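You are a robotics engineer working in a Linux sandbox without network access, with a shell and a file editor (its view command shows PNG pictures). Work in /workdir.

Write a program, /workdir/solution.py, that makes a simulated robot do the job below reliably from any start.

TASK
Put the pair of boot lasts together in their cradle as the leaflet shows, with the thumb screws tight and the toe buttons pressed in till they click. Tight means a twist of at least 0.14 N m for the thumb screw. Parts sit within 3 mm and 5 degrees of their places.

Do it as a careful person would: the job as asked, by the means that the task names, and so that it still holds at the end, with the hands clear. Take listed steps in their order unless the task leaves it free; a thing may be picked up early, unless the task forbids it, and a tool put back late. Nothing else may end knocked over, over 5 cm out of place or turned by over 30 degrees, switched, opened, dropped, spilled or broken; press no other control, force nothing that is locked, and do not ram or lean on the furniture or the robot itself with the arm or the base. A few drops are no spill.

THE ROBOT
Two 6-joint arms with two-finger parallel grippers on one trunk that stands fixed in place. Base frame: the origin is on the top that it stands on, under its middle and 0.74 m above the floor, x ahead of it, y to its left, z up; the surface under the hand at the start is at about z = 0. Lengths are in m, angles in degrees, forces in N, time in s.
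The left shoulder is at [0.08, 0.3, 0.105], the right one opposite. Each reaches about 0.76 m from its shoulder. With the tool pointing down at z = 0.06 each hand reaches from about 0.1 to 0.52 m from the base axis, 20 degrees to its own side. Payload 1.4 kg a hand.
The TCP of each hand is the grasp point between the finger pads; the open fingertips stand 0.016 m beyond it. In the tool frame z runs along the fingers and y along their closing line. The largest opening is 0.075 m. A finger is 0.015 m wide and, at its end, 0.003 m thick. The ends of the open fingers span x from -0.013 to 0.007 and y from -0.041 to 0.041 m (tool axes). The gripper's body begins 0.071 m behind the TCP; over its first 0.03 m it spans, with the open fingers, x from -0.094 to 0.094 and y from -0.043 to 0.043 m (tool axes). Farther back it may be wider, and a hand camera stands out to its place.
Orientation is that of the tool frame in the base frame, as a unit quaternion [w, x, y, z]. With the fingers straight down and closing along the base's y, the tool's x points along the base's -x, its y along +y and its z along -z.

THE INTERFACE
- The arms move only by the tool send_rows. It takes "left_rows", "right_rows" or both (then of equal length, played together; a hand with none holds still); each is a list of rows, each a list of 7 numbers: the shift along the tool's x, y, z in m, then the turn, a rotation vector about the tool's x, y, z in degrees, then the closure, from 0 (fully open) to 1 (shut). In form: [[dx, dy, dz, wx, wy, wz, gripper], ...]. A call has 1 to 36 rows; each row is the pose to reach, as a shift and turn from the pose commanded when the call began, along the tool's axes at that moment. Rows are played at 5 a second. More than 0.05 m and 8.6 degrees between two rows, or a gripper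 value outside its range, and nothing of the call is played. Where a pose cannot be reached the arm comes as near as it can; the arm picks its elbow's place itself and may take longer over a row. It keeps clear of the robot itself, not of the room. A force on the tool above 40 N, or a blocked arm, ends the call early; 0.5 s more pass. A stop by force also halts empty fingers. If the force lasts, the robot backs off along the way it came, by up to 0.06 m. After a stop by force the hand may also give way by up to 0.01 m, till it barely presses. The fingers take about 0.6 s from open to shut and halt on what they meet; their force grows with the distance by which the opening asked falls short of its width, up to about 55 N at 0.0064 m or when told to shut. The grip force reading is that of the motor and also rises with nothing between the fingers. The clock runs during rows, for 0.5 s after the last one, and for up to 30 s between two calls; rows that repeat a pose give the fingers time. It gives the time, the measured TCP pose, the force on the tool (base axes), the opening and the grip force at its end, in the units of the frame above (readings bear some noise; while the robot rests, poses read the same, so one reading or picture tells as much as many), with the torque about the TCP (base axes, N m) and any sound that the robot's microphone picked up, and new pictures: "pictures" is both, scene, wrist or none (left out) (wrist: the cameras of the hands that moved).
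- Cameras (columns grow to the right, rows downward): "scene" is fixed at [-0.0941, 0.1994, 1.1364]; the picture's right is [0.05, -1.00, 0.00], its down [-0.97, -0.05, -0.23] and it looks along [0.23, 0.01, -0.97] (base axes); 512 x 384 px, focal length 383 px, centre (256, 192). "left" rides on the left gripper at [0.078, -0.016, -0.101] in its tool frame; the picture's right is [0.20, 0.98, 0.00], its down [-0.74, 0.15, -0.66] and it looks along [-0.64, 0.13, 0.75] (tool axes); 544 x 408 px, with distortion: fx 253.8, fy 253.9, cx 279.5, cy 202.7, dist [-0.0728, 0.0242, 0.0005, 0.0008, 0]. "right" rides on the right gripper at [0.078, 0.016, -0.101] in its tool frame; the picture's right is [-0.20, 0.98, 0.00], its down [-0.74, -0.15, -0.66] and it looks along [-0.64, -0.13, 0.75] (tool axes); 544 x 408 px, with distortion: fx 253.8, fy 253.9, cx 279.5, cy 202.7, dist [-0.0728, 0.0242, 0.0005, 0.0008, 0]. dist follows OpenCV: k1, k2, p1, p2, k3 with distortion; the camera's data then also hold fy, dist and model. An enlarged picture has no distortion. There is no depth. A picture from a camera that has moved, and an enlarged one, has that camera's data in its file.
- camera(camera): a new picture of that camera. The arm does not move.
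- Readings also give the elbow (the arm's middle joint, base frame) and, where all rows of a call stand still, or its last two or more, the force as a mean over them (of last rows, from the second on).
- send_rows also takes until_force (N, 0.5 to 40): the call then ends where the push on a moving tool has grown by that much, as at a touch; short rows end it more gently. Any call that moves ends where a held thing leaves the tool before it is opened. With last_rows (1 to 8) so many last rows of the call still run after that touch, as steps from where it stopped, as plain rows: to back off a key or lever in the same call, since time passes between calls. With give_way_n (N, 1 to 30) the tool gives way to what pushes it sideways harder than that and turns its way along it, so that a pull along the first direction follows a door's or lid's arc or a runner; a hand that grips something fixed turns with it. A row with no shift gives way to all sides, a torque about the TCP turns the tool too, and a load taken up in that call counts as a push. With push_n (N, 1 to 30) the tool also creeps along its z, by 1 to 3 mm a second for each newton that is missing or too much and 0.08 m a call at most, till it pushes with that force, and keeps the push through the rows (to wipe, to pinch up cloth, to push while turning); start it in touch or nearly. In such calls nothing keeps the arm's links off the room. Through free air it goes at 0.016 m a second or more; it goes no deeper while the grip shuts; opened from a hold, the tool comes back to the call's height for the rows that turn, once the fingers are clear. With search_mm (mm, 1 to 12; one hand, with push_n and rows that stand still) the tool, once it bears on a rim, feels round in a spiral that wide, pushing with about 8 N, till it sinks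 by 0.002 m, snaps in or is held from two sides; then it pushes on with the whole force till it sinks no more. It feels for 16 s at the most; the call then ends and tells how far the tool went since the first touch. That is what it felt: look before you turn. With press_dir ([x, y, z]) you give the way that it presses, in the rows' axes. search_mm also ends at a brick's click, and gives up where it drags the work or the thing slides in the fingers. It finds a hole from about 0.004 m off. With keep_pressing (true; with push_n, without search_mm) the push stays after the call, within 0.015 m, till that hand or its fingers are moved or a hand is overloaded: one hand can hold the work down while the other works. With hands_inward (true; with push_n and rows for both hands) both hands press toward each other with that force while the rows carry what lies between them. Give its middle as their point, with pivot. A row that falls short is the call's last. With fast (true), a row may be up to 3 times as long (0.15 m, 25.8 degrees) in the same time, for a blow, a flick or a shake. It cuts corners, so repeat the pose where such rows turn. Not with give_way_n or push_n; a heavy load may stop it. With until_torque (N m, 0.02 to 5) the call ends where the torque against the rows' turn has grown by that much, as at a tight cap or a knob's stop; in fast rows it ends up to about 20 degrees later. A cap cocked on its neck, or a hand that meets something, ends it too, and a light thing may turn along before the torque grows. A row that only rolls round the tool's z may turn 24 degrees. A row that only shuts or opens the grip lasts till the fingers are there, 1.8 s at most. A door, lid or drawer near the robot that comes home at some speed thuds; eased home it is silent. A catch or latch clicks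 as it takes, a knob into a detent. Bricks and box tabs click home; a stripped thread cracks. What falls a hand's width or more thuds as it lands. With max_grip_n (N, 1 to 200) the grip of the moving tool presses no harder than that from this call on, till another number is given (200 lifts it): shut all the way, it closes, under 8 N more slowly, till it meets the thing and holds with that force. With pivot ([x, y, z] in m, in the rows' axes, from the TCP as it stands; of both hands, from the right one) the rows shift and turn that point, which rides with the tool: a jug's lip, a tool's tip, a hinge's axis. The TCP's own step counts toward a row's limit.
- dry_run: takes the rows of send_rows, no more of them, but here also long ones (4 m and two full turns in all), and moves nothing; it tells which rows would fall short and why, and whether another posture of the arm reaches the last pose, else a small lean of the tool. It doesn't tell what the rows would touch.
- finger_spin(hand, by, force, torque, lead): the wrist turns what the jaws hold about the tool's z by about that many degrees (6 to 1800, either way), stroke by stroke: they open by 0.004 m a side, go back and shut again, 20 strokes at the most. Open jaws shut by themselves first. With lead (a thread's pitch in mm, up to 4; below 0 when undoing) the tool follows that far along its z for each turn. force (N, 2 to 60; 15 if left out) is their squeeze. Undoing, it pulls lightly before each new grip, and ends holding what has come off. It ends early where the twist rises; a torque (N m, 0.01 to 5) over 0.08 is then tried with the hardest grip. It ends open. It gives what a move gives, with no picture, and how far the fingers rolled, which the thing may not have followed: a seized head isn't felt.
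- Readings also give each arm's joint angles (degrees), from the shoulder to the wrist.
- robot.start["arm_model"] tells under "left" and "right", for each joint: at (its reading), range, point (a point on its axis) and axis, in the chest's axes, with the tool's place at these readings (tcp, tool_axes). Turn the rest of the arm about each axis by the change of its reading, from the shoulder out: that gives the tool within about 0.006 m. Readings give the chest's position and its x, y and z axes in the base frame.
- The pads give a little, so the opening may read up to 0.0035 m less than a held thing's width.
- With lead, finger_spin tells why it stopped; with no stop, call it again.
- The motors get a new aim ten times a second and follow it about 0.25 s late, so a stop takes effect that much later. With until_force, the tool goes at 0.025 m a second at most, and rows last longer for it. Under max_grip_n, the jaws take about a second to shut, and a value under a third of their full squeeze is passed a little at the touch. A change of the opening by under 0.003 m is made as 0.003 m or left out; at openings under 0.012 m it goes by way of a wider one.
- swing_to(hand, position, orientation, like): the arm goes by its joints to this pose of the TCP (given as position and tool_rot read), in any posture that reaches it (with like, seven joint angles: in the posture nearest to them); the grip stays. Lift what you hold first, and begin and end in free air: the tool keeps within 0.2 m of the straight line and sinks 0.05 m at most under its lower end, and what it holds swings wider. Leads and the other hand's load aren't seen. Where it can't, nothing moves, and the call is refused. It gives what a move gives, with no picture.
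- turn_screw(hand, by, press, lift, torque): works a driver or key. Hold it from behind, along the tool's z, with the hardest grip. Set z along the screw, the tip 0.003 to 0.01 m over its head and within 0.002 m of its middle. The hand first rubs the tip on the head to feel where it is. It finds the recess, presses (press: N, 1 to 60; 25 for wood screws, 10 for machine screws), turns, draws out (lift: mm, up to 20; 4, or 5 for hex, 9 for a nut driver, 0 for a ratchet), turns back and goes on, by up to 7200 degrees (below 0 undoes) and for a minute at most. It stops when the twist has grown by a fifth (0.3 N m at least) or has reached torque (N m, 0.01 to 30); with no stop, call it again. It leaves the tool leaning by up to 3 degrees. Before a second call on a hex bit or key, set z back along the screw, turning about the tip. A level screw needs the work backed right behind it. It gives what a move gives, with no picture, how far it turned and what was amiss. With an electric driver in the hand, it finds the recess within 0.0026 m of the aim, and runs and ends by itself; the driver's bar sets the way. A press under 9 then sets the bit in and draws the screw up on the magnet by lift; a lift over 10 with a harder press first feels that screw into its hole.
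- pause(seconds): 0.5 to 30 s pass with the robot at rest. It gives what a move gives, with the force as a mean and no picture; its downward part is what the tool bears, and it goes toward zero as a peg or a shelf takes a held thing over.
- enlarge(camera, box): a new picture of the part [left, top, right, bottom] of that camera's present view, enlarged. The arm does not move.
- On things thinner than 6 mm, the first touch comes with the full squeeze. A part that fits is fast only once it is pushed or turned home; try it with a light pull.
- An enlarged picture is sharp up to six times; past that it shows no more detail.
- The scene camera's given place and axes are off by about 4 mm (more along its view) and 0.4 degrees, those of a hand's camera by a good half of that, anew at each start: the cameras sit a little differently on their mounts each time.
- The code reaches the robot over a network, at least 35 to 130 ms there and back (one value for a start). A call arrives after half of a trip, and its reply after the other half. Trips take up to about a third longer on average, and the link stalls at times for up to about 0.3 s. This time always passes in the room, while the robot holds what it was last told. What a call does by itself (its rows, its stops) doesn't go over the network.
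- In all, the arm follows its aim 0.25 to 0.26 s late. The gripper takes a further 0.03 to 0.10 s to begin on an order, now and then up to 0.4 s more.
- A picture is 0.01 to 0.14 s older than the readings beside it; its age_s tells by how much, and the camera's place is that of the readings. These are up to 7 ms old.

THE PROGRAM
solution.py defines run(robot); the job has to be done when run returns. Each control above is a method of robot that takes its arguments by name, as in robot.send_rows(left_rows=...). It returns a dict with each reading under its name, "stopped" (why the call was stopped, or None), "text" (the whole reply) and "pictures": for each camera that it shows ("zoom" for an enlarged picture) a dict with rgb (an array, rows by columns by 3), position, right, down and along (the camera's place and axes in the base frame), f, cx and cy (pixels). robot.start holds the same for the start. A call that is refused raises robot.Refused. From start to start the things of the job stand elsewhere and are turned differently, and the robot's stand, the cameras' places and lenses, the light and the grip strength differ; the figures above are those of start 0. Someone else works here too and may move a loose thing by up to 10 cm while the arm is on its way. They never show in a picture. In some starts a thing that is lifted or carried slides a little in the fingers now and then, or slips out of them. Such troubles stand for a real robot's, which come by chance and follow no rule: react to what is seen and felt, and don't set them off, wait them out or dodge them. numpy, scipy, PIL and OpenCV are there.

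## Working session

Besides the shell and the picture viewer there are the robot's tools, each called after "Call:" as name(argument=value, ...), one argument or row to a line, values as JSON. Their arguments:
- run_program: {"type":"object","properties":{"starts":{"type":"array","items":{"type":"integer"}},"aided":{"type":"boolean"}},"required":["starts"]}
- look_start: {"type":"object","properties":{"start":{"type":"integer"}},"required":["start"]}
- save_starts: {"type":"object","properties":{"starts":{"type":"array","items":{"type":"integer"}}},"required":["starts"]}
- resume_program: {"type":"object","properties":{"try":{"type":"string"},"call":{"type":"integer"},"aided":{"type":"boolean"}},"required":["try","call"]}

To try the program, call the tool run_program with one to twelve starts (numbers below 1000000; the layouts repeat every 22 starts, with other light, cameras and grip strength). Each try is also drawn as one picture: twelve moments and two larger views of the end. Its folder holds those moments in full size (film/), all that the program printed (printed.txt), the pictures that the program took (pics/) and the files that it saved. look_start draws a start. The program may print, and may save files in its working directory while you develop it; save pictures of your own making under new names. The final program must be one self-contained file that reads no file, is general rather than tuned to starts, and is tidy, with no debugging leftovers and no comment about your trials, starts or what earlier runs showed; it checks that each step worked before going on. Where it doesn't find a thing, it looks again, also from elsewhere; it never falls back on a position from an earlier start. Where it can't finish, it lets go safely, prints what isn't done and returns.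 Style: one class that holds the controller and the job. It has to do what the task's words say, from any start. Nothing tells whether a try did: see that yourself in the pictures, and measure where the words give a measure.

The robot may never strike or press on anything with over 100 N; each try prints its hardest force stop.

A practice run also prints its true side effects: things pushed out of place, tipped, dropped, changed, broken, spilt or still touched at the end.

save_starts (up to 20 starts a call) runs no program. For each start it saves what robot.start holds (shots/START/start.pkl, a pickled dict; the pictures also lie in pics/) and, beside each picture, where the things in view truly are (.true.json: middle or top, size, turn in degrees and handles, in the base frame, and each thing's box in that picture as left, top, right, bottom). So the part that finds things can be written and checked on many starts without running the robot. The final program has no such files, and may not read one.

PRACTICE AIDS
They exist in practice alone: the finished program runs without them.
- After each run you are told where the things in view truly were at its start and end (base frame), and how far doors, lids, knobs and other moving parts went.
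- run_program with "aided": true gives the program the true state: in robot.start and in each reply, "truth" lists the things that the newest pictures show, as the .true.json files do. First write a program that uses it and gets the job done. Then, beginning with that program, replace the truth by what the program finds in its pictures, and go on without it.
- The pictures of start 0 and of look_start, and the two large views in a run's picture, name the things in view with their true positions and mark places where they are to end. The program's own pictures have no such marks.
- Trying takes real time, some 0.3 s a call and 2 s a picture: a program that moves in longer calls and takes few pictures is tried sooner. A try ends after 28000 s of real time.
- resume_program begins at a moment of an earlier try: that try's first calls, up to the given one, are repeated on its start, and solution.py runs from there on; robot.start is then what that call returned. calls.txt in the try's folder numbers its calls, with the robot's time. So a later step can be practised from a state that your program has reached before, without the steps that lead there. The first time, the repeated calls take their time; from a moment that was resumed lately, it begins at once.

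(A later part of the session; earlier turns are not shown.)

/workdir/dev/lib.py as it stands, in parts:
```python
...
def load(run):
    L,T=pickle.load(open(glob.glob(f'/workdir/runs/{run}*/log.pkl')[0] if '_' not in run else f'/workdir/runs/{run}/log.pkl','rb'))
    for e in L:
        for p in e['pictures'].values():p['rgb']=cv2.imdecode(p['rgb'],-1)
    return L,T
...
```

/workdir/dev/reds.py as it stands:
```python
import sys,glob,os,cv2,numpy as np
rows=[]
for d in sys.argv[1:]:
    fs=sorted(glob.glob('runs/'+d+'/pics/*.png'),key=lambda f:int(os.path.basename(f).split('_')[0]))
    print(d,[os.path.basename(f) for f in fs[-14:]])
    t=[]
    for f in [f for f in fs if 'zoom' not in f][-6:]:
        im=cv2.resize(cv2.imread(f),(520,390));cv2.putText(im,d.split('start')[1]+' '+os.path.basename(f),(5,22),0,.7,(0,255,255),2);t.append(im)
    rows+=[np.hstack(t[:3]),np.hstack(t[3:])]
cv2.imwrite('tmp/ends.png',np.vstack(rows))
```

Call:
run_program(
  starts=[125,127,130,131,132,133,134,135,136,138,140,141],
)

```text
start 125: the program ran to its end; ended at 1525 s after 908 calls; force stops 0; side effects: none; picture: runs/041_start125/film.png
truly, at the start (base frame, m): left forepart middle [0.112, 0.165, 0.031], turned 176.0 degrees; left heel part middle [0.367, 0.136, 0.049], turned -177.0 degrees; left instep block middle [0.388, 0.008, 0.024], turned -163.0 degrees; right forepart middle [0.04, 0.477, 0.031], turned 72.0 degrees; right heel part middle [0.335, 0.516, 0.049], turned -23.0 degrees; steel thimble middle [-0.019, 0.636, 0.021], turned 62.0 degrees; thumb screw middle [0.268, -0.041, 0.008], turned -34.0 degrees; red toe button middle [0.174, -0.021, 0.007], turned -132.0 degrees; thumb screw middle [0.345, 0.372, 0.016],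 turned -137.0 degrees; blue mould frame middle [0.368, -0.4, 0.016], turned -90.0 degrees; leaflet middle [0.547, 0.33, 0.133], turned -90.0 degrees; thumb nut middle [0.418, -0.168, 0.027], turned 90.0 degrees; brass size insert middle [0.335, -0.185, 0.008], turned -90.0 degrees; leaflet middle [0.547, -0.4, 0.133], turned -90.0 degrees; guide pin middle [0.418, -0.108, 0.027], turned 90.0 degrees; black tread block middle [0.251, -0.185, 0.01], turned -97.0 degrees
truly, at the end (base frame, m): left forepart middle [0.228, 0.271, 0.036], turned -180.0 degrees; left heel part middle [0.352, 0.267, 0.054], turned 180.0 degrees; left instep block middle [0.291, 0.269, 0.079], turned -180.0 degrees; steel thimble middle [0.383, 0.271, 0.09], turned -23.0 degrees; right forepart middle [0.228, 0.389, 0.036], turned 179.0 degrees; right heel part middle [0.352, 0.391, 0.054], turned 179.0 degrees; right instep block middle [0.291, 0.39, 0.079], turned 180.0 degrees; steel thimble middle [0.383, 0.387, 0.09], turned -46.0 degrees; thumb screw middle [0.319, 0.271, 0.082], turned -117.0 degrees; red toe button middle [0.2, 0.271, 0.041], turned -88.0 degrees; thumb screw middle [0.32, 0.388, 0.082], turned 148.0 degrees; blue toe button middle [0.201, 0.389, 0.041], turned 171.0 degrees; leaflet middle [0.547, 0.33, 0.133], turned -90.0 degrees; black tread block middle [0.251, -0.185, 0.01], turned -97.0 degrees; orange tread block middle [0.25, -0.1, 0.01], turned -43.0 degrees; black tread block middle [0.165, -0.186, 0.01], turned -56.0 degrees
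Both lasts are assembled in the cradle.

start 127: the program ran to its end; ended at 1304 s after 888 calls; force stops 0; side effects: none; picture: runs/041_start127/film.png
truly, at the start (base frame, m): left forepart middle [0.184, -0.116, 0.031], turned 71.0 degrees; left heel part middle [0.411, -0.105, 0.049], turned -179.0 degrees; left instep block middle [0.427, -0.194, 0.024], turned -176.0 degrees; steel thimble middle [0.092, 0.077, 0.021], turned 4.0 degrees; right forepart middle [0.244, 0.296, 0.031], turned 172.0 degrees; right heel part middle [0.417, 0.274, 0.049], turned 177.0 degrees; right instep block middle [0.531, 0.38, 0.024], turned -173.0 degrees; steel thimble middle [0.143, 0.188, 0.021], turned 81.0 degrees; thumb screw middle [0.068, -0.102, 0.007], turned 100.0 degrees; red toe button middle [0.521, -0.241, 0.007], turned 137.0 degrees; thumb screw middle [0.23, 0.47, 0.008], turned 41.0 degrees; blue toe button middle [0.122, 0.145, 0.007], turned 46.0 degrees; black tread block middle [0.386, -0.351, 0.01], turned -101.0 degrees; guide pin middle [0.468, -0.358, 0.027], turned 90.0 degrees; orange tread block middle [0.3, -0.35, 0.01], turned -43.0 degrees; thumb nut middle [0.468, -0.418, 0.027], turned 90.0 degrees
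truly, at the end (base frame, m): left forepart middle [0.277, 0.022, 0.036], turned -180.0 degrees; left heel part middle [0.401, 0.018, 0.054], turned 180.0 degrees; left instep block middle [0.34, 0.02, 0.079], turned 180.0 degrees; steel thimble middle [0.432, 0.021, 0.09], turned 107.0 degrees; right forepart middle [0.277, 0.137, 0.036], turned -180.0 degrees; right heel part middle [0.401, 0.141, 0.054], turned 180.0 degrees; right instep block middle [0.34, 0.139, 0.079], turned 180.0 degrees; steel thimble middle [0.432, 0.137, 0.09], turned -165.0 degrees; thumb screw middle [0.368, 0.022, 0.082], turned 163.0 degrees; red toe button middle [0.249, 0.022, 0.041], turned -149.0 degrees; thumb screw middle [0.369, 0.137, 0.082], turned -121.0 degrees; blue toe button middle [0.25, 0.137, 0.041], turned 136.0 degrees; black tread block middle [0.386, -0.351, 0.01], turned -101.0 degrees; orange tread block middle [0.3, -0.35, 0.01], turned -43.0 degrees
Both lasts are assembled in the cradle.

start 130: the program ran to its end; ended at 1126 s after 729 calls; force stops 0; side effects: none; picture: runs/041_start130/film.png
truly, at the start (base frame, m): left forepart middle [0.178, 0.188, 0.031], turned -174.0 degrees; left heel part middle [0.417, 0.186, 0.049], turned -177.0 degrees; left instep block middle [0.403, 0.053, 0.024], turned -180.0 degrees; steel thimble middle [0.405, 0.301, 0.026], turned 165.0 degrees; right forepart middle [0.069, 0.468, 0.031], turned -30.0 degrees; right heel part middle [0.366, 0.59, 0.049], turned 174.0 degrees; right instep block middle [0.446, 0.692, 0.024], turned 175.0 degrees; steel thimble middle [0.427, 0.455, 0.026], turned -123.0 degrees; thumb screw middle [0.175, 0.1, 0.007], turned 130.0 degrees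; red toe button middle [0.495, 0.068, 0.007], turned -38.0 degrees; thumb screw middle [0.31, 0.737, 0.007], turned 30.0 degrees; blue mould frame middle [0.418, -0.35, 0.016], turned -90.0 degrees; brass size insert middle [0.385, -0.135, 0.008], turned -90.0 degrees; leaflet middle [0.597, -0.35, 0.133], turned -90.0 degrees; leaflet middle [0.597, 0.38, 0.133], turned -90.0 degrees; thumb nut middle [0.468, -0.118, 0.027], turned 90.0 degrees
truly, at the end (base frame, m): left forepart middle [0.279, 0.322, 0.036], turned -180.0 degrees; left heel part middle [0.403, 0.318, 0.054], turned 180.0 degrees; left instep block middle [0.341, 0.321, 0.079], turned -180.0 degrees; steel thimble middle [0.433, 0.437, 0.09], turned 128.0 degrees; right forepart middle [0.278, 0.439, 0.036], turned 179.0 degrees; right heel part middle [0.402, 0.442, 0.054], turned 179.0 degrees; right instep block middle [0.341, 0.441, 0.079], turned 179.0 degrees; steel thimble middle [0.434, 0.323, 0.09], turned -109.0 degrees; thumb screw middle [0.37, 0.323, 0.082], turned -149.0 degrees; red toe button middle [0.251, 0.322, 0.041], turned -141.0 degrees; thumb screw middle [0.37, 0.438, 0.082], turned -154.0 degrees; blue toe button middle [0.251, 0.439, 0.041], turned 160.0 degrees; leaflet middle [0.597, 0.38, 0.133], turned -90.0 degrees; thumb nut middle [0.468, -0.118, 0.027], turned 90.0 degrees; brass size insert middle [0.385, -0.135, 0.008], turned -90.0 degrees; black tread block middle [0.301, -0.135, 0.01], turned -97.0 degrees
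Both lasts are assembled in the cradle.

start 131: the program ran to its end; ended at 1653 s after 994 calls; force stops 0; side effects: none; picture: runs/041_start131/film.png
truly, at the start (base frame, m): left forepart middle [0.252, 0.08, 0.031], turned -177.0 degrees; left heel part middle [0.417, 0.086, 0.049], turned -177.0 degrees; left instep block middle [0.492, -0.014, 0.024], turned 174.0 degrees; steel thimble middle [0.322, 0.2, 0.026], turned -52.0 degrees; right forepart middle [0.18, 0.461, 0.031], turned 51.0 degrees; right heel part middle [0.402, 0.484, 0.049], turned 173.0 degrees; right instep block middle [0.396, 0.627, 0.024], turned -174.0 degrees; steel thimble middle [0.541, 0.597, 0.021], turned -78.0 degrees; thumb screw middle [0.37, 0.344, 0.013], turned 3.0 degrees; brass size insert middle [0.385, -0.235, 0.008], turned -90.0 degrees; thumb nut middle [0.468, -0.218, 0.027], turned 90.0 degrees; black tread block middle [0.301, -0.235, 0.01], turned -97.0 degrees; guide pin middle [0.468, -0.158, 0.027], turned 90.0 degrees; blue mould frame middle [0.418, -0.45, 0.016], turned -90.0 degrees; black tread block middle [0.386, -0.151, 0.01], turned -101.0 degrees; leaflet middle [0.597, 0.28, 0.133], turned -90.0 degrees
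truly, at the end (base frame, m): left forepart middle [0.279, 0.221, 0.036], turned -180.0 degrees; left heel part middle [0.403, 0.217, 0.054], turned -180.0 degrees; left instep block middle [0.341, 0.219, 0.079], turned -180.0 degrees; steel thimble middle [0.434, 0.337, 0.09], turned -39.0 degrees; right forepart middle [0.279, 0.339, 0.036], turned 179.0 degrees; right heel part middle [0.403, 0.342, 0.054], turned 179.0 degrees; right instep block middle [0.341, 0.34, 0.079], turned 179.0 degrees; steel thimble middle [0.434, 0.222, 0.09], turned -93.0 degrees; thumb screw middle [0.37, 0.221, 0.082], turned -163.0 degrees; red toe button middle [0.251, 0.221, 0.041], turned -105.0 degrees; thumb screw middle [0.37, 0.338, 0.082], turned 103.0 degrees; blue toe button middle [0.251, 0.34, 0.041], turned 125.0 degrees; leaflet middle [0.597, 0.28, 0.133], turned -90.0 degrees; thumb nut middle [0.468, -0.218, 0.027], turned 90.0 degrees; guide pin middle [0.468, -0.158, 0.027], turned 90.0 degrees; brass size insert middle [0.385, -0.235, 0.008], turned -90.0 degrees
Both lasts are assembled in the cradle.

start 132: the program ran to its end; ended at 1191 s after 741 calls; force stops 0; side effects: none; picture: runs/041_start132/film.png
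truly, at the start (base frame, m): left forepart middle [0.074, 0.127, 0.031], turned -10.0 degrees; left heel part middle [0.362, 0.082, 0.049], turned -168.0 degrees; left instep block middle [0.532, -0.03, 0.024], turned -150.0 degrees; steel thimble middle [0.12, -0.083, 0.021], turned -118.0 degrees; right forepart middle [0.093, 0.451, 0.031], turned 162.0 degrees; right heel part middle [0.398, 0.465, 0.049], turned -177.0 degrees; right instep block middle [0.47, 0.619, 0.024], turned 145.0 degrees; steel thimble middle [0.295, 0.252, 0.026], turned 95.0 degrees; thumb screw middle [0.417, 0.2, 0.016], turned -149.0 degrees; red toe button middle [0.269, -0.131, 0.007], turned 41.0 degrees; brass size insert middle [0.385, -0.235, 0.008], turned -90.0 degrees; thumb nut middle [0.468, -0.218, 0.027], turned 90.0 degrees; guide pin middle [0.468, -0.158, 0.027], turned 90.0 degrees; black tread block middle [0.386, -0.151, 0.01], turned -101.0 degrees; blue mould frame middle [0.418, -0.45, 0.016], turned -90.0 degrees; leaflet middle [0.593, 0.272, 0.133], turned -92.0 degrees
truly, at the end (base frame, m): left forepart middle [0.277, 0.221, 0.036], turned 180.0 degrees; left heel part middle [0.401, 0.217, 0.054], turned 180.0 degrees; left instep block middle [0.34, 0.219, 0.079], turned 179.0 degrees; steel thimble middle [0.433, 0.337, 0.09], turned -13.0 degrees; right forepart middle [0.278, 0.339, 0.036], turned 179.0 degrees; right heel part middle [0.402, 0.341, 0.054], turned 179.0 degrees; right instep block middle [0.341, 0.34, 0.079], turned 179.0 degrees; steel thimble middle [0.432, 0.22, 0.09], turned 124.0 degrees; thumb screw middle [0.368, 0.221, 0.082], turned -138.0 degrees; red toe button middle [0.249, 0.221, 0.041], turned 179.0 degrees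; thumb screw middle [0.369, 0.338, 0.082], turned 133.0 degrees; blue toe button middle [0.251, 0.339, 0.041], turned 175.0 degrees; thumb nut middle [0.468, -0.218, 0.027], turned 90.0 degrees; brass size insert middle [0.385, -0.235, 0.008], turned -90.0 degrees; black tread block middle [0.386, -0.151, 0.01], turned -101.0 degrees; leaflet middle [0.593, 0.272, 0.133], turned -92.0 degrees
Both lasts are assembled in the cradle.

start 133: the program ran to its end; ended at 1124 s after 733 calls; force stops 0; side effects: none; picture: runs/041_start133/film.png
truly, at the start (base frame, m): left forepart middle [0.196, 0.188, 0.031], turned -10.0 degrees; left heel part middle [0.372, 0.179, 0.049], turned 175.0 degrees; left instep block middle [0.487, 0.079, 0.024], turned -166.0 degrees; steel thimble middle [0.141, 0.093, 0.021], turned -92.0 degrees; right forepart middle [0.243, 0.569, 0.031], turned 167.0 degrees; right heel part middle [0.417, 0.574, 0.049], turned 177.0 degrees; right instep block middle [0.426, 0.694, 0.024], turned -167.0 degrees; steel thimble middle [0.113, 0.422, 0.021], turned -69.0 degrees; thumb screw middle [0.264, 0.058, 0.036], turned 55.0 degrees; thumb screw middle [0.123, 0.695, 0.007], turned 117.0 degrees; blue toe button middle [0.113, 0.598, 0.007], turned 23.0 degrees; blue mould frame middle [0.418, -0.35, 0.016], turned -90.0 degrees; brass size insert middle [0.385, -0.135, 0.008], turned -90.0 degrees; leaflet middle [0.597, -0.35, 0.133], turned -90.0 degrees; thumb nut middle [0.468, -0.118, 0.027], turned 90.0 degrees; leaflet middle [0.6, 0.382, 0.133], turned -91.0 degrees
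truly, at the end (base frame, m): left forepart middle [0.279, 0.321, 0.036], turned -180.0 degrees; left heel part middle [0.403, 0.317, 0.054], turned -180.0 degrees; left instep block middle [0.342, 0.319, 0.079], turned -180.0 degrees; steel thimble middle [0.434, 0.322, 0.09], turned -31.0 degrees; right forepart middle [0.277, 0.439, 0.036], turned 179.0 degrees; right heel part middle [0.402, 0.441, 0.054], turned 179.0 degrees; right instep block middle [0.34, 0.44, 0.079], turned 179.0 degrees; steel thimble middle [0.433, 0.437, 0.09], turned 163.0 degrees; thumb screw middle [0.369, 0.438, 0.082], turned 142.0 degrees; red toe button middle [0.251, 0.321, 0.041], turned -144.0 degrees; thumb screw middle [0.37, 0.321, 0.082], turned -121.0 degrees; blue toe button middle [0.25, 0.439, 0.041], turned 154.0 degrees; leaflet middle [0.6, 0.382, 0.133], turned -91.0 degrees; thumb nut middle [0.468, -0.118, 0.027], turned 90.0 degrees; brass size insert middle [0.385, -0.135, 0.008], turned -90.0 degrees; black tread block middle [0.301, -0.135, 0.01], turned -97.0 degrees
Both lasts are assembled in the cradle.

start 134: the program ran to its end; ended at 1343 s after 813 calls; force stops 0; side effects: none; picture: runs/041_start134/film.png
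truly, at the start (base frame, m): left forepart middle [0.252, -0.02, 0.031], turned -177.0 degrees; left heel part middle [0.417, -0.014, 0.049], turned -177.0 degrees; left instep block middle [0.509, -0.109, 0.024], turned 177.0 degrees; steel thimble middle [0.156, 0.065, 0.021], turned 162.0 degrees; right forepart middle [0.221, 0.396, 0.031], turned 170.0 degrees; right heel part middle [0.417, 0.374, 0.049], turned 177.0 degrees; right instep block middle [0.523, 0.487, 0.024], turned -165.0 degrees; steel thimble middle [0.292, 0.124, 0.026], turned 80.0 degrees; thumb screw middle [0.106, -0.125, 0.007], turned -179.0 degrees; thumb screw middle [0.072, 0.174, 0.008], turned 28.0 degrees; thumb nut middle [0.468, -0.318, 0.027], turned 90.0 degrees; brass size insert middle [0.385, -0.335, 0.008], turned -90.0 degrees; black tread block middle [0.386, -0.251, 0.01], turned -101.0 degrees; guide pin middle [0.468, -0.258, 0.027], turned 90.0 degrees; black tread block middle [0.301, -0.335, 0.01], turned -97.0 degrees; orange tread block middle [0.3, -0.25, 0.01], turned -43.0 degrees
truly, at the end (base frame, m): left forepart middle [0.277, 0.122, 0.036], turned 180.0 degrees; left heel part middle [0.401, 0.117, 0.054], turned 180.0 degrees; left instep block middle [0.34, 0.119, 0.079], turned -180.0 degrees; steel thimble middle [0.433, 0.237, 0.09], turned -157.0 degrees; right forepart middle [0.278, 0.237, 0.036], turned -180.0 degrees; right heel part middle [0.402, 0.241, 0.054], turned -180.0 degrees; right instep block middle [0.341, 0.239, 0.079], turned 180.0 degrees; steel thimble middle [0.432, 0.121, 0.09], turned 97.0 degrees; thumb screw middle [0.368, 0.121, 0.082], turned -62.0 degrees; thumb screw middle [0.369, 0.237, 0.082], turned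 114.0 degrees; blue toe button middle [0.25, 0.237, 0.041], turned -168.0 degrees; black tread block middle [0.386, -0.251, 0.01], turned -101.0 degrees; orange tread block middle [0.3, -0.25, 0.01], turned -43.0 degrees; thumb nut middle [0.468, -0.318, 0.027], turned 90.0 degrees; leaflet middle [0.597, 0.18, 0.133], turned -90.0 degrees; brass size insert middle [0.385, -0.335, 0.008], turned -90.0 degrees
Both lasts are assembled in the cradle.

start 135: the program ran to its end; ended at 1336 s after 757 calls; force stops 0; side effects: none; picture: runs/041_start135/film.png
truly, at the start (base frame, m): left forepart middle [0.202, 0.03, 0.031], turned -177.0 degrees; left heel part middle [0.367, 0.036, 0.049], turned -177.0 degrees; left instep block middle [0.392, -0.06, 0.024], turned -174.0 degrees; steel thimble middle [0.124, 0.187, 0.021], turned -165.0 degrees; right forepart middle [0.054, 0.485, 0.031], turned -157.0 degrees; right heel part middle [0.302, 0.415, 0.049], turned -179.0 degrees; right instep block middle [0.349, 0.571, 0.024], turned -157.0 degrees; steel thimble middle [0.128, 0.257, 0.021], turned 18.0 degrees; thumb screw middle [0.054, 0.096, 0.007], turned 145.0 degrees; red toe button middle [0.29, -0.13, 0.007], turned -118.0 degrees; thumb screw middle [0.45, 0.508, 0.008], turned 106.0 degrees; thumb nut middle [0.418, -0.268, 0.027], turned 90.0 degrees; brass size insert middle [0.335, -0.285, 0.008], turned -90.0 degrees; guide pin middle [0.418, -0.208, 0.027], turned 90.0 degrees; leaflet middle [0.547, 0.23, 0.133], turned -90.0 degrees; black tread block middle [0.336, -0.201, 0.01], turned -101.0 degrees
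truly, at the end (base frame, m): left forepart middle [0.228, 0.171, 0.036], turned -180.0 degrees; left heel part middle [0.352, 0.167, 0.054], turned -180.0 degrees; left instep block middle [0.291, 0.169, 0.079], turned 180.0 degrees; steel thimble middle [0.384, 0.287, 0.09], turned 179.0 degrees; right forepart middle [0.229, 0.288, 0.036], turned 180.0 degrees; right heel part middle [0.353, 0.291, 0.054], turned 180.0 degrees; right instep block middle [0.292, 0.29, 0.079], turned 180.0 degrees; steel thimble middle [0.383, 0.171, 0.09], turned -66.0 degrees; thumb screw middle [0.32, 0.287, 0.082], turned 99.0 degrees; red toe button middle [0.201, 0.171, 0.041], turned -157.0 degrees; thumb screw middle [0.32, 0.171, 0.082], turned 160.0 degrees; blue toe button middle [0.201, 0.288, 0.041], turned 115.0 degrees; leaflet middle [0.547, 0.23, 0.133], turned -90.0 degrees; guide pin middle [0.418, -0.208, 0.027], turned 90.0 degrees; thumb nut middle [0.418, -0.268, 0.027], turned 90.0 degrees; black tread block middle [0.336, -0.201, 0.01], turned -101.0 degrees
Both lasts are assembled in the cradle.

start 136: the program ran to its end; ended at 3751 s after 2564 calls; force stops 0; side effects: none; picture: runs/041_start136/film.png
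truly, at the start (base frame, m): left forepart middle [0.188, 0.103, 0.031], turned -37.0 degrees; left heel part middle [0.417, 0.086, 0.049], turned -177.0 degrees; left instep block middle [0.456, -0.057, 0.024], turned -178.0 degrees; steel thimble middle [0.316, 0.07, 0.021], turned -19.0 degrees; right forepart middle [0.114, 0.487, 0.031], turned 59.0 degrees; right heel part middle [0.376, 0.471, 0.049], turned -160.0 degrees; right instep block middle [0.455, 0.619, 0.024], turned 176.0 degrees; steel thimble middle [0.129, 0.611, 0.021], turned -69.0 degrees; thumb screw middle [0.405, 0.159, 0.015], turned -61.0 degrees; red toe button middle [0.217, -0.11, 0.007], turned 79.0 degrees; blue toe button middle [0.307, 0.416, 0.01], turned -147.0 degrees; brass size insert middle [0.385, -0.235, 0.008], turned -90.0 degrees; thumb nut middle [0.468, -0.218, 0.027], turned 90.0 degrees; black tread block middle [0.301, -0.235, 0.01], turned -97.0 degrees; guide pin middle [0.468, -0.158, 0.027], turned 90.0 degrees; blue mould frame middle [0.418, -0.45, 0.016], turned -90.0 degrees
truly, at the end (base frame, m): left forepart middle [0.277, 0.222, 0.036], turned 179.0 degrees; left heel part middle [0.401, 0.217, 0.054], turned 180.0 degrees; left instep block middle [0.34, 0.219, 0.079], turned 180.0 degrees; steel thimble middle [0.432, 0.337, 0.09], turned 29.0 degrees; right forepart middle [0.277, 0.339, 0.036], turned 179.0 degrees; right heel part middle [0.401, 0.341, 0.054], turned 180.0 degrees; right instep block middle [0.34, 0.339, 0.079], turned 179.0 degrees; steel thimble middle [0.432, 0.221, 0.09], turned 156.0 degrees; thumb screw middle [0.368, 0.337, 0.082], turned -133.0 degrees; red toe button middle [0.249, 0.222, 0.041], turned -176.0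 degrees; thumb screw middle [0.368, 0.221, 0.082], turned -146.0 degrees; blue toe button middle [0.25, 0.339, 0.041], turned 85.0 degrees; leaflet middle [0.599, 0.342, 0.133], turned -90.0 degrees; black tread block middle [0.211, -0.138, 0.01], turned -125.0 degrees
Both lasts are assembled in the cradle.

start 138: the program ran to its end; ended at 1033 s after 680 calls; force stops 0; side effects: none; picture: runs/041_start138/film.png
truly, at the start (base frame, m): left forepart middle [0.213, 0.202, 0.031], turned 168.0 degrees; left heel part middle [0.417, 0.186, 0.049], turned -177.0 degrees; left instep block middle [0.474, 0.083, 0.024], turned -170.0 degrees; steel thimble middle [0.372, 0.009, 0.021], turned -143.0 degrees; right forepart middle [0.206, 0.569, 0.031], turned -28.0 degrees; right heel part middle [0.406, 0.566, 0.049], turned -176.0 degrees; right instep block middle [0.467, 0.672, 0.024], turned 150.0 degrees; steel thimble middle [0.422, 0.752, 0.021], turned 13.0 degrees; thumb screw middle [0.063, 0.102, 0.008], turned -160.0 degrees; thumb screw middle [0.33, 0.751, 0.007], turned 67.0 degrees; blue mould frame middle [0.418, -0.35, 0.016], turned -90.0 degrees; brass size insert middle [0.385, -0.135, 0.008], turned -90.0 degrees; leaflet middle [0.597, -0.35, 0.133], turned -90.0 degrees; leaflet middle [0.597, 0.38, 0.133], turned -90.0 degrees; thumb nut middle [0.468, -0.118, 0.027], turned 90.0 degrees; black tread block middle [0.301, -0.135, 0.01], turned -97.0 degrees
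truly, at the end (base frame, m): left forepart middle [0.279, 0.323, 0.036], turned 179.0 degrees; left heel part middle [0.403, 0.318, 0.054], turned 179.0 degrees; left instep block middle [0.342, 0.321, 0.079], turned 179.0 degrees; steel thimble middle [0.433, 0.439, 0.09], turned -69.0 degrees; right forepart middle [0.277, 0.439, 0.036], turned -180.0 degrees; right heel part middle [0.402, 0.442, 0.054], turned 180.0 degrees; right instep block middle [0.34, 0.44, 0.079], turned -180.0 degrees; steel thimble middle [0.434, 0.322, 0.09], turned -64.0 degrees; thumb screw middle [0.369, 0.439, 0.082], turned 125.0 degrees; red toe button middle [0.251, 0.323, 0.041], turned -22.0 degrees; thumb screw middle [0.37, 0.322, 0.082], turned -129.0 degrees; blue toe button middle [0.25, 0.439, 0.041], turned 163.0 degrees; leaflet middle [0.597, 0.38, 0.133], turned -90.0 degrees; thumb nut middle [0.468, -0.118, 0.027], turned 90.0 degrees; brass size insert middle [0.385, -0.135, 0.008], turned -90.0 degrees; black tread block middle [0.301, -0.135, 0.01], turned -97.0 degrees
Both lasts are assembled in the cradle.

start 140: the program ran to its end; ended at 1258 s after 776 calls; force stops 0; side effects: none; picture: runs/041_start140/film.png
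truly, at the start (base frame, m): left forepart middle [0.232, 0.102, 0.031], turned 40.0 degrees; left heel part middle [0.417, 0.086, 0.049], turned -177.0 degrees; left instep block middle [0.436, -0.065, 0.024], turned 176.0 degrees; steel thimble middle [0.391, 0.15, 0.021], turned -2.0 degrees; right forepart middle [0.195, 0.475, 0.031], turned 26.0 degrees; right heel part middle [0.414, 0.467, 0.049], turned 174.0 degrees; right instep block middle [0.498, 0.579, 0.024], turned -178.0 degrees; steel thimble middle [0.139, 0.671, 0.021], turned -114.0 degrees; thumb screw middle [0.235, 0.236, 0.015], turned 174.0 degrees; red toe button middle [0.322, -0.126, 0.007], turned -113.0 degrees; thumb screw middle [0.238, 0.374, 0.016], turned 139.0 degrees; blue toe button middle [0.332, 0.282, 0.019], turned 152.0 degrees; brass size insert middle [0.385, -0.235, 0.008], turned -90.0 degrees; thumb nut middle [0.468, -0.218, 0.027], turned 90.0 degrees; black tread block middle [0.301, -0.235, 0.01], turned -97.0 degrees; guide pin middle [0.468, -0.158, 0.027], turned 90.0 degrees
truly, at the end (base frame, m): left forepart middle [0.278, 0.221, 0.036], turned -180.0 degrees; left heel part middle [0.403, 0.218, 0.054], turned -180.0 degrees; left instep block middle [0.341, 0.219, 0.079], turned 180.0 degrees; steel thimble middle [0.434, 0.222, 0.09], turned -27.0 degrees; right forepart middle [0.278, 0.339, 0.036], turned 179.0 degrees; right heel part middle [0.402, 0.342, 0.054], turned 179.0 degrees; right instep block middle [0.341, 0.34, 0.079], turned 179.0 degrees; steel thimble middle [0.433, 0.337, 0.09], turned 158.0 degrees; thumb screw middle [0.37, 0.221, 0.082], turned -137.0 degrees; red toe button middle [0.251, 0.221, 0.041], turned -161.0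 degrees; thumb screw middle [0.369, 0.338, 0.082], turned 106.0 degrees; blue toe button middle [0.251, 0.339, 0.041], turned 148.0 degrees; leaflet middle [0.597, 0.28, 0.133], turned -90.0 degrees; thumb nut middle [0.468, -0.218, 0.027], turned 90.0 degrees; guide pin middle [0.468, -0.158, 0.027], turned 90.0 degrees; brass size insert middle [0.385, -0.235, 0.008], turned -90.0 degrees
Both lasts are assembled in the cradle.

start 141: the program ran to its end; ended at 1515 s after 901 calls; force stops 0; side effects: none; picture: runs/041_start141/film.png
truly, at the start (base frame, m): left forepart middle [0.229, -0.182, 0.031], turned 128.0 degrees; left heel part middle [0.403, -0.149, 0.049], turned -178.0 degrees; left instep block middle [0.519, -0.285, 0.024], turned 152.0 degrees; steel thimble middle [0.368, 0.073, 0.026], turned 53.0 degrees; right forepart middle [0.254, 0.265, 0.031], turned -1.0 degrees; right heel part middle [0.417, 0.224, 0.049], turned 177.0 degrees; right instep block middle [0.487, 0.34, 0.024], turned -179.0 degrees; steel thimble middle [0.115, 0.092, 0.021], turned 33.0 degrees; thumb screw middle [0.101, -0.036, 0.007], turned -151.0 degrees; red toe button middle [0.45, -0.025, 0.012], turned 147.0 degrees; thumb screw middle [0.198, 0.17, 0.008], turned -142.0 degrees; blue toe button middle [0.139, 0.187, 0.007], turned -92.0 degrees; black tread block middle [0.386, -0.401, 0.01], turned -101.0 degrees; guide pin middle [0.468, -0.408, 0.027], turned 90.0 degrees; orange tread block middle [0.3, -0.4, 0.01], turned -43.0 degrees; thumb nut middle [0.468, -0.468, 0.027], turned 90.0 degrees
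truly, at the end (base frame, m): left forepart middle [0.278, -0.027, 0.036], turned 180.0 degrees; left heel part middle [0.402, -0.032, 0.054], turned 180.0 degrees; left instep block middle [0.341, -0.029, 0.079], turned 180.0 degrees; steel thimble middle [0.433, 0.088, 0.09], turned -53.0 degrees; right forepart middle [0.278, 0.087, 0.036], turned -180.0 degrees; right heel part middle [0.402, 0.091, 0.054], turned 180.0 degrees; right instep block middle [0.341, 0.089, 0.079], turned -179.0 degrees; steel thimble middle [0.434, -0.028, 0.09], turned 152.0 degrees; thumb screw middle [0.369, 0.087, 0.082], turned 56.0 degrees; red toe button middle [0.251, -0.027, 0.041], turned -27.0 degrees; thumb screw middle [0.37, -0.028, 0.082], turned -48.0 degrees; blue toe button middle [0.25, 0.087, 0.041], turned -117.0 degrees
Both lasts are assembled in the cradle.
```

```bash
cd /workdir; cat dev/ends.py; python3 dev/reds.py 041_start134 041_start136; cp tmp/ends.png tmp/reds.png; python3 dev/ends.py 041; cat dev/pm.py; head -5 runs/041_start136/calls.txt; ls runs/041_start136 runs/041_start136/film
```

```text
import sys,glob,json,re,os,cv2,numpy as np
run=sys.argv[1];tiles=[]
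for d in sorted(glob.glob(f'runs/{run}_start*'),key=lambda s:int(s.split('start')[1])):
    if len(sys.argv)>2 and d.split('start')[1] not in sys.argv[2:]:continue
    fs=sorted([f for f in glob.glob(d+'/pics/*.png') if 'zoom' not in f and 'scene' not in f],key=lambda f:int(os.path.basename(f).split('_')[0]))[-3:]
    best=[]
    for f in fs:
        im=cv2.imread(f).astype(float);g=(im[...,1]>1.12*im[...,2])&(im[...,1]>1.6*im[...,0])&(im[...,1]>40)
        g=cv2.morphologyEx(g.astype(np.uint8),cv2.MORPH_OPEN,np.ones((9,9)));best.append((g.sum(),f,g))
    for _,f,g in sorted(best,key=lambda b:-b[0])[:1 if len(sys.argv)==2 else 3]:
        im=cv2.imread(f);n,l,st,c=cv2.connectedComponentsWithStats(g);big=[i for i in range(1,n) if st[i,4]>.25*st[1:,4].max()]
        ys,xs=np.nonzero(np.isin(l,big));cx,cy=(xs.min()+xs.max())/2,(ys.min()+ys.max())/2;h=max(np.ptp(xs),np.ptp(ys))/2+20
        M=np.array([[1,0,h-cx],[0,1,h-cy]])*(200/h);t=cv2.warpAffine(im,M,(400,400),flags=cv2.INTER_CUBIC)
        cv2.putText(t,d.split('start')[1],(5,22),0,.8,(0,255,255),2);tiles.append(t)
cols=4 if len(sys.argv)==2 else 3
tiles+=[tiles[0]*0]*(-len(tiles)%cols)
cv2.imwrite('tmp/ends.png',np.vstack([np.hstack(tiles[i:i+cols]) for i in range(0,len(tiles),cols)]))
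041_start134 ['832_zoom.png', '836_left.png', '837_zoom.png', '841_left.png', '842_zoom.png', '848_left.png', '849_zoom.png', '853_left.png', '854_zoom.png', '856_left.png', '857_zoom.png', '864_left.png', '867_left.png', '870_left.png']
041_start136 ['2593_zoom.png', '2597_left.png', '2598_zoom.png', '2602_left.png', '2603_zoom.png', '2612_left.png', '2613_zoom.png', '2617_left.png', '2618_zoom.png', '2620_left.png', '2621_zoom.png', '2631_left.png', '2634_left.png', '2637_left.png']
import sys,glob,os,cv2,numpy as np,json
d,a,b=sys.argv[1],int(sys.argv[2]),int(sys.argv[3]);cols=int(sys.argv[4]) if len(sys.argv)>4 else 6;zoom=os.environ.get('Z')
fs=sorted(glob.glob('/workdir/runs/'+d+'/pics/*.png'),key=lambda f:int(os.path.basename(f).split('_')[0]))
fs=[f for f in fs if a<=int(os.path.basename(f).split('_')[0])<=b and (zoom or 'zoom' not in f)]
w=1800//cols;t=[]
for f in fs:
    im=cv2.resize(cv2.imread(f),(w,w*3//4),interpolation=cv2.INTER_AREA);cv2.putText(im,os.path.basename(f)[:-4],(3,16),0,.55,(0,255,255),2);t.append(im)
t+=[t[0]*0]*(-len(t)%cols);print(len(fs))
cv2.imwrite('/workdir/tmp/m.png',np.vstack([np.hstack(t[i:i+cols]) for i in range(0,len(t),cols)]))
1 3.9 s swing_to
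2 6.7 s send_rows
3 7.5 s swing_to
4 10.4 s send_rows
5 10.6 s camera
runs/041_start136:
calls.txt
film
film.png
pics
printed.txt
solution.py

runs/041_start136/film:
00_0s.png
01_72s.png
02_146s.png
03_358s.png
04_698s.png
05_970s.png
06_1326s.png
07_1633s.png
08_2228s.png
09_3036s.png
10_3365s.png
11_3751s.png/workdir/dev/ends.py:10: RuntimeWarning: overflow encountered in scalar negative
  for _,f,g in sorted(best,key=lambda b:-b[0])[:1 if len(sys.argv)==2 else 3]:
```

View /workdir/tmp/reds.png

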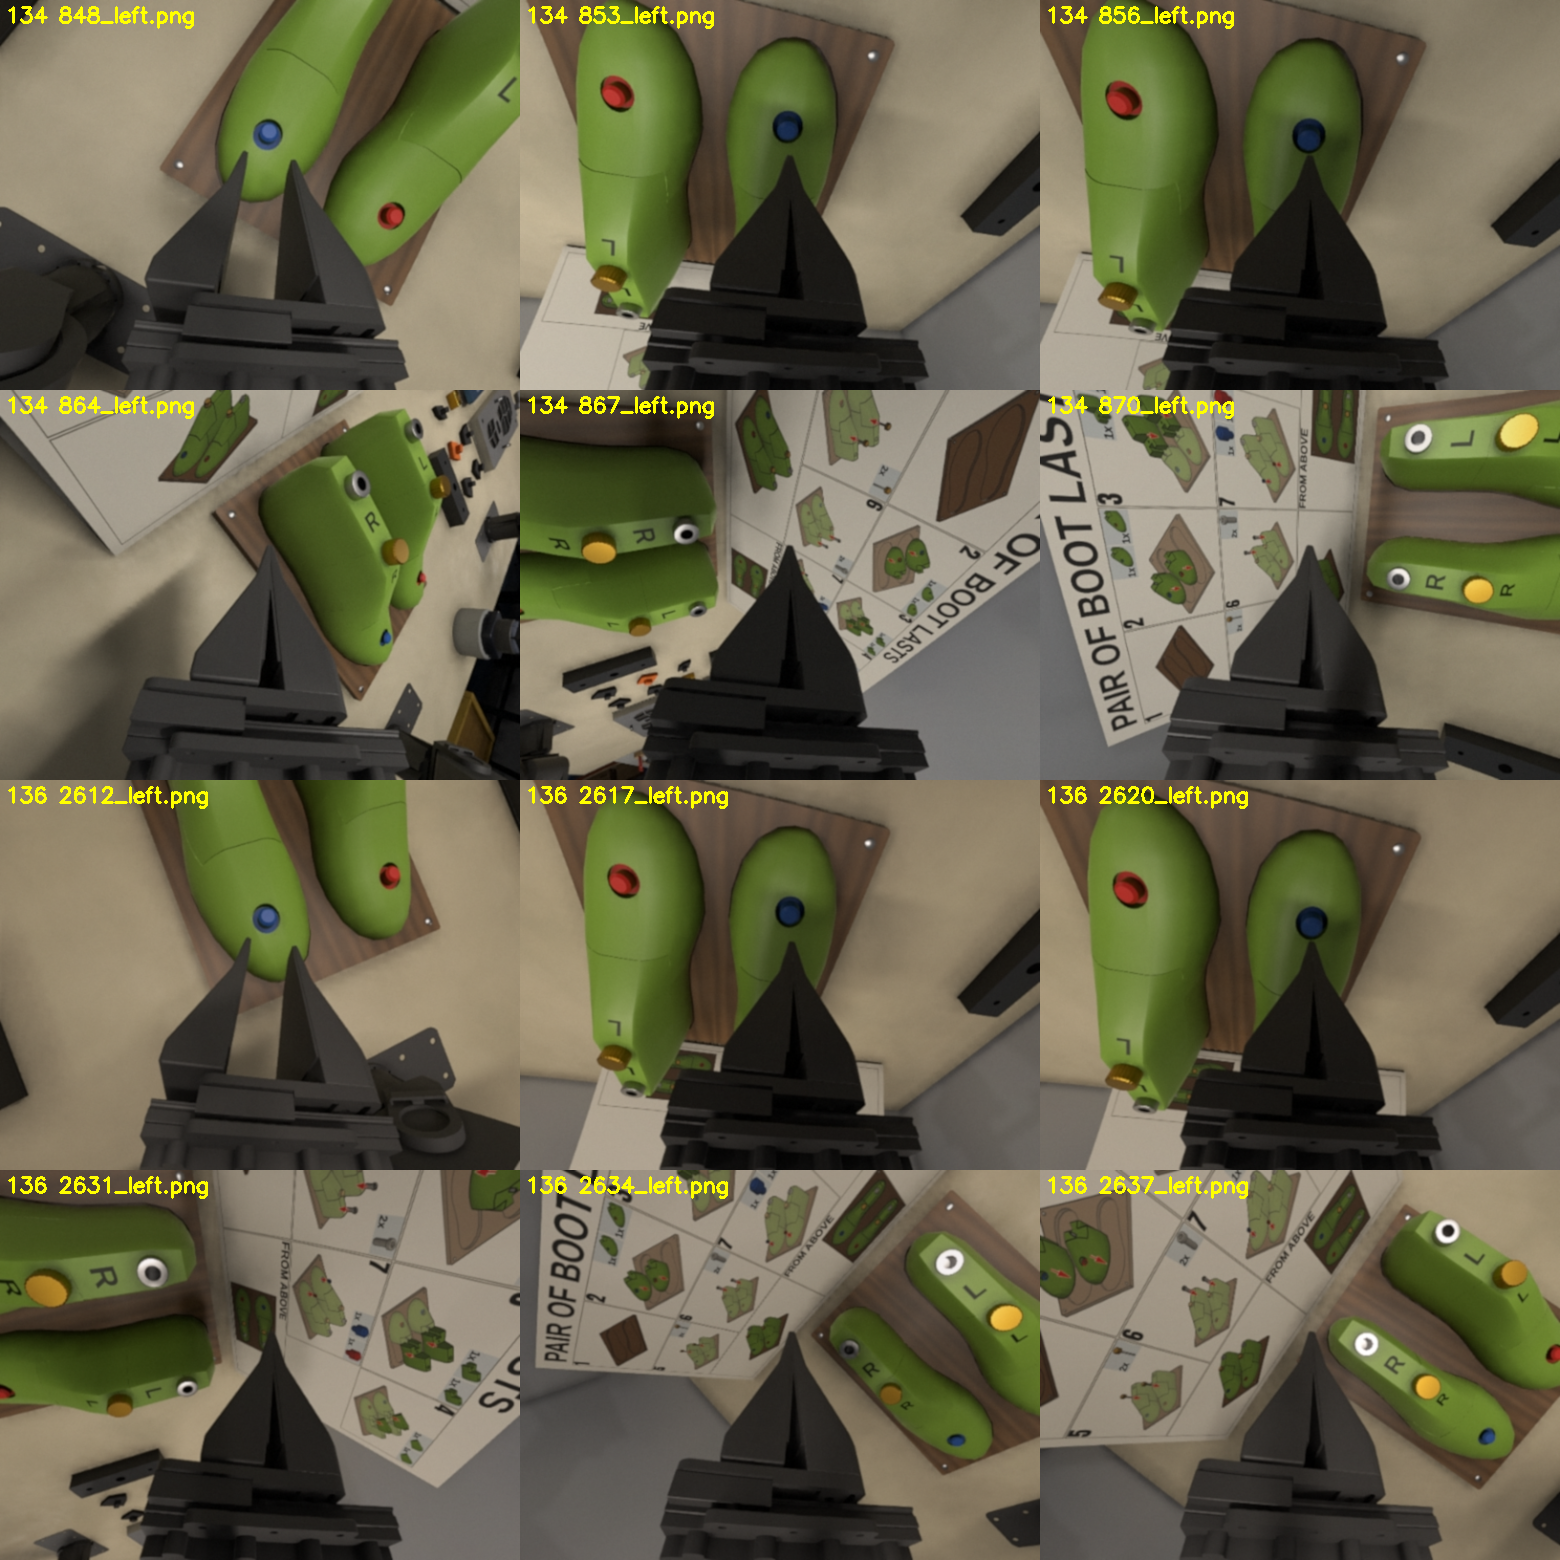

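View /workdir/runs/041_start136/film.png

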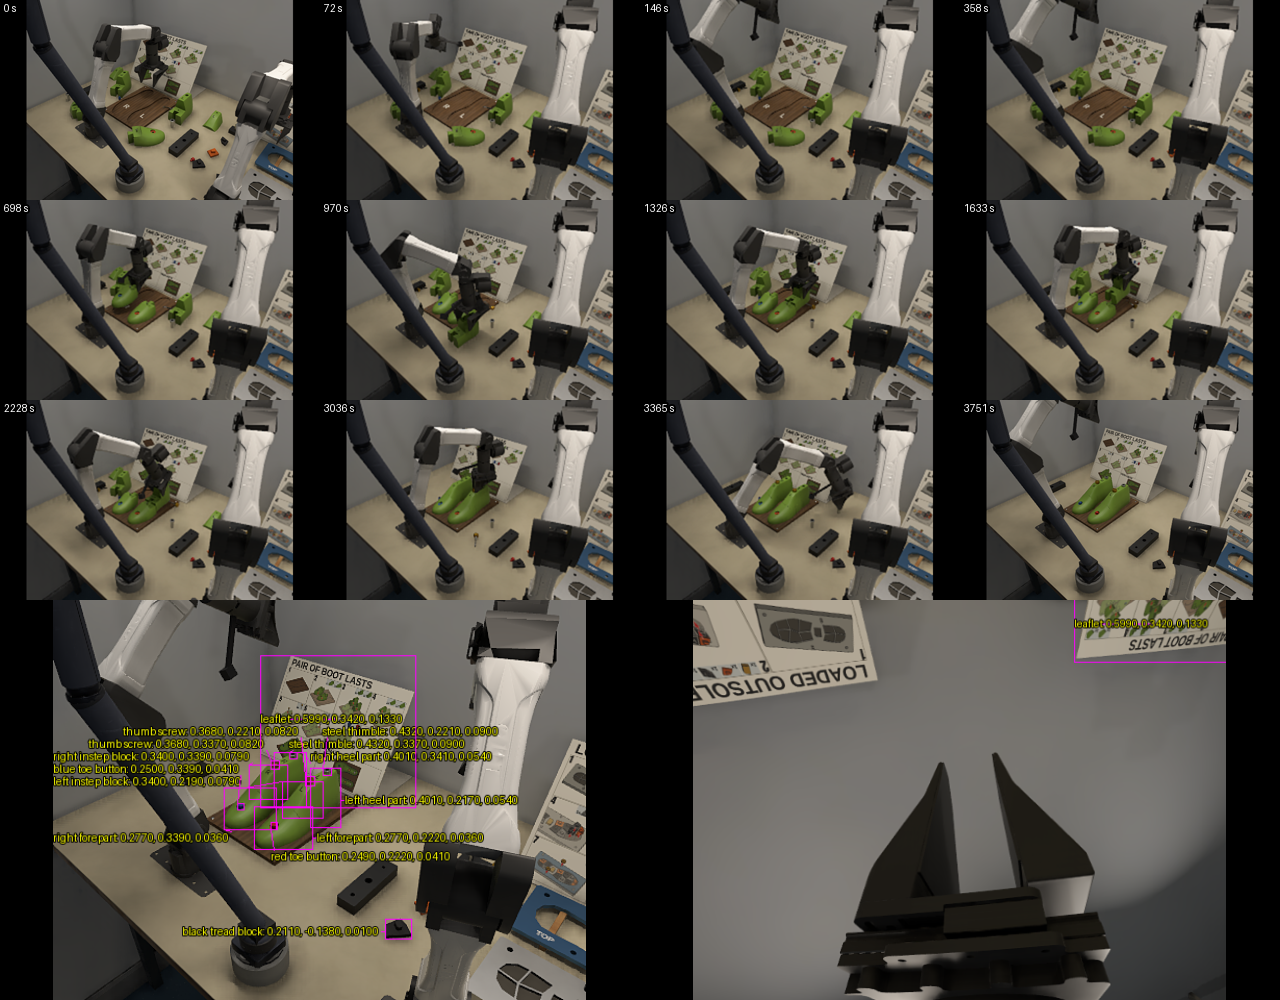

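```bash
cd /workdir; python3 - <<'E'
import json,glob
for f in sorted(glob.glob('shots/4/pics/*.true.json')):
    for t in json.load(open(f))['things']:
        if 'leaflet' in t['name'] or 'tread' in t['name']:print(f[-22:],t['name'],t['centre'],t.get('yaw'))
E
awk '{print $1,$2}' runs/041_start136/calls.txt | awk 'NR%100==0' | tr '\n' ';'; grep -vE "s (send_rows|camera|enlarge|dry_run|swing_to)$" runs/041_start136/calls.txt | head -20; python3 dev/pm.py 041_start136 270 480 8
```

```text
ics/000_left.true.json black tread block [0.301, -0.235, 0.01] -97.0
cs/000_right.true.json black tread block [0.301, -0.235, 0.01] -97.0
cs/000_scene.true.json black tread block [0.301, -0.235, 0.01] -97.0
100 233.5;200 422.1;300 665.2;400 875.5;500 1019.1;600 1143.4;700 1264.7;800 1384.6;900 1504.9;1000 1625.9;1100 1743.8;1200 1855.6;1300 1971.7;1400 2092.8;1500 2213.8;1600 2337.9;1700 2456.3;1800 2593.2;1900 2725.7;2000 2851.4;2100 3060.7;2200 3275.1;2300 3367.1;2400 3525.3;2500 3665.2;42
```

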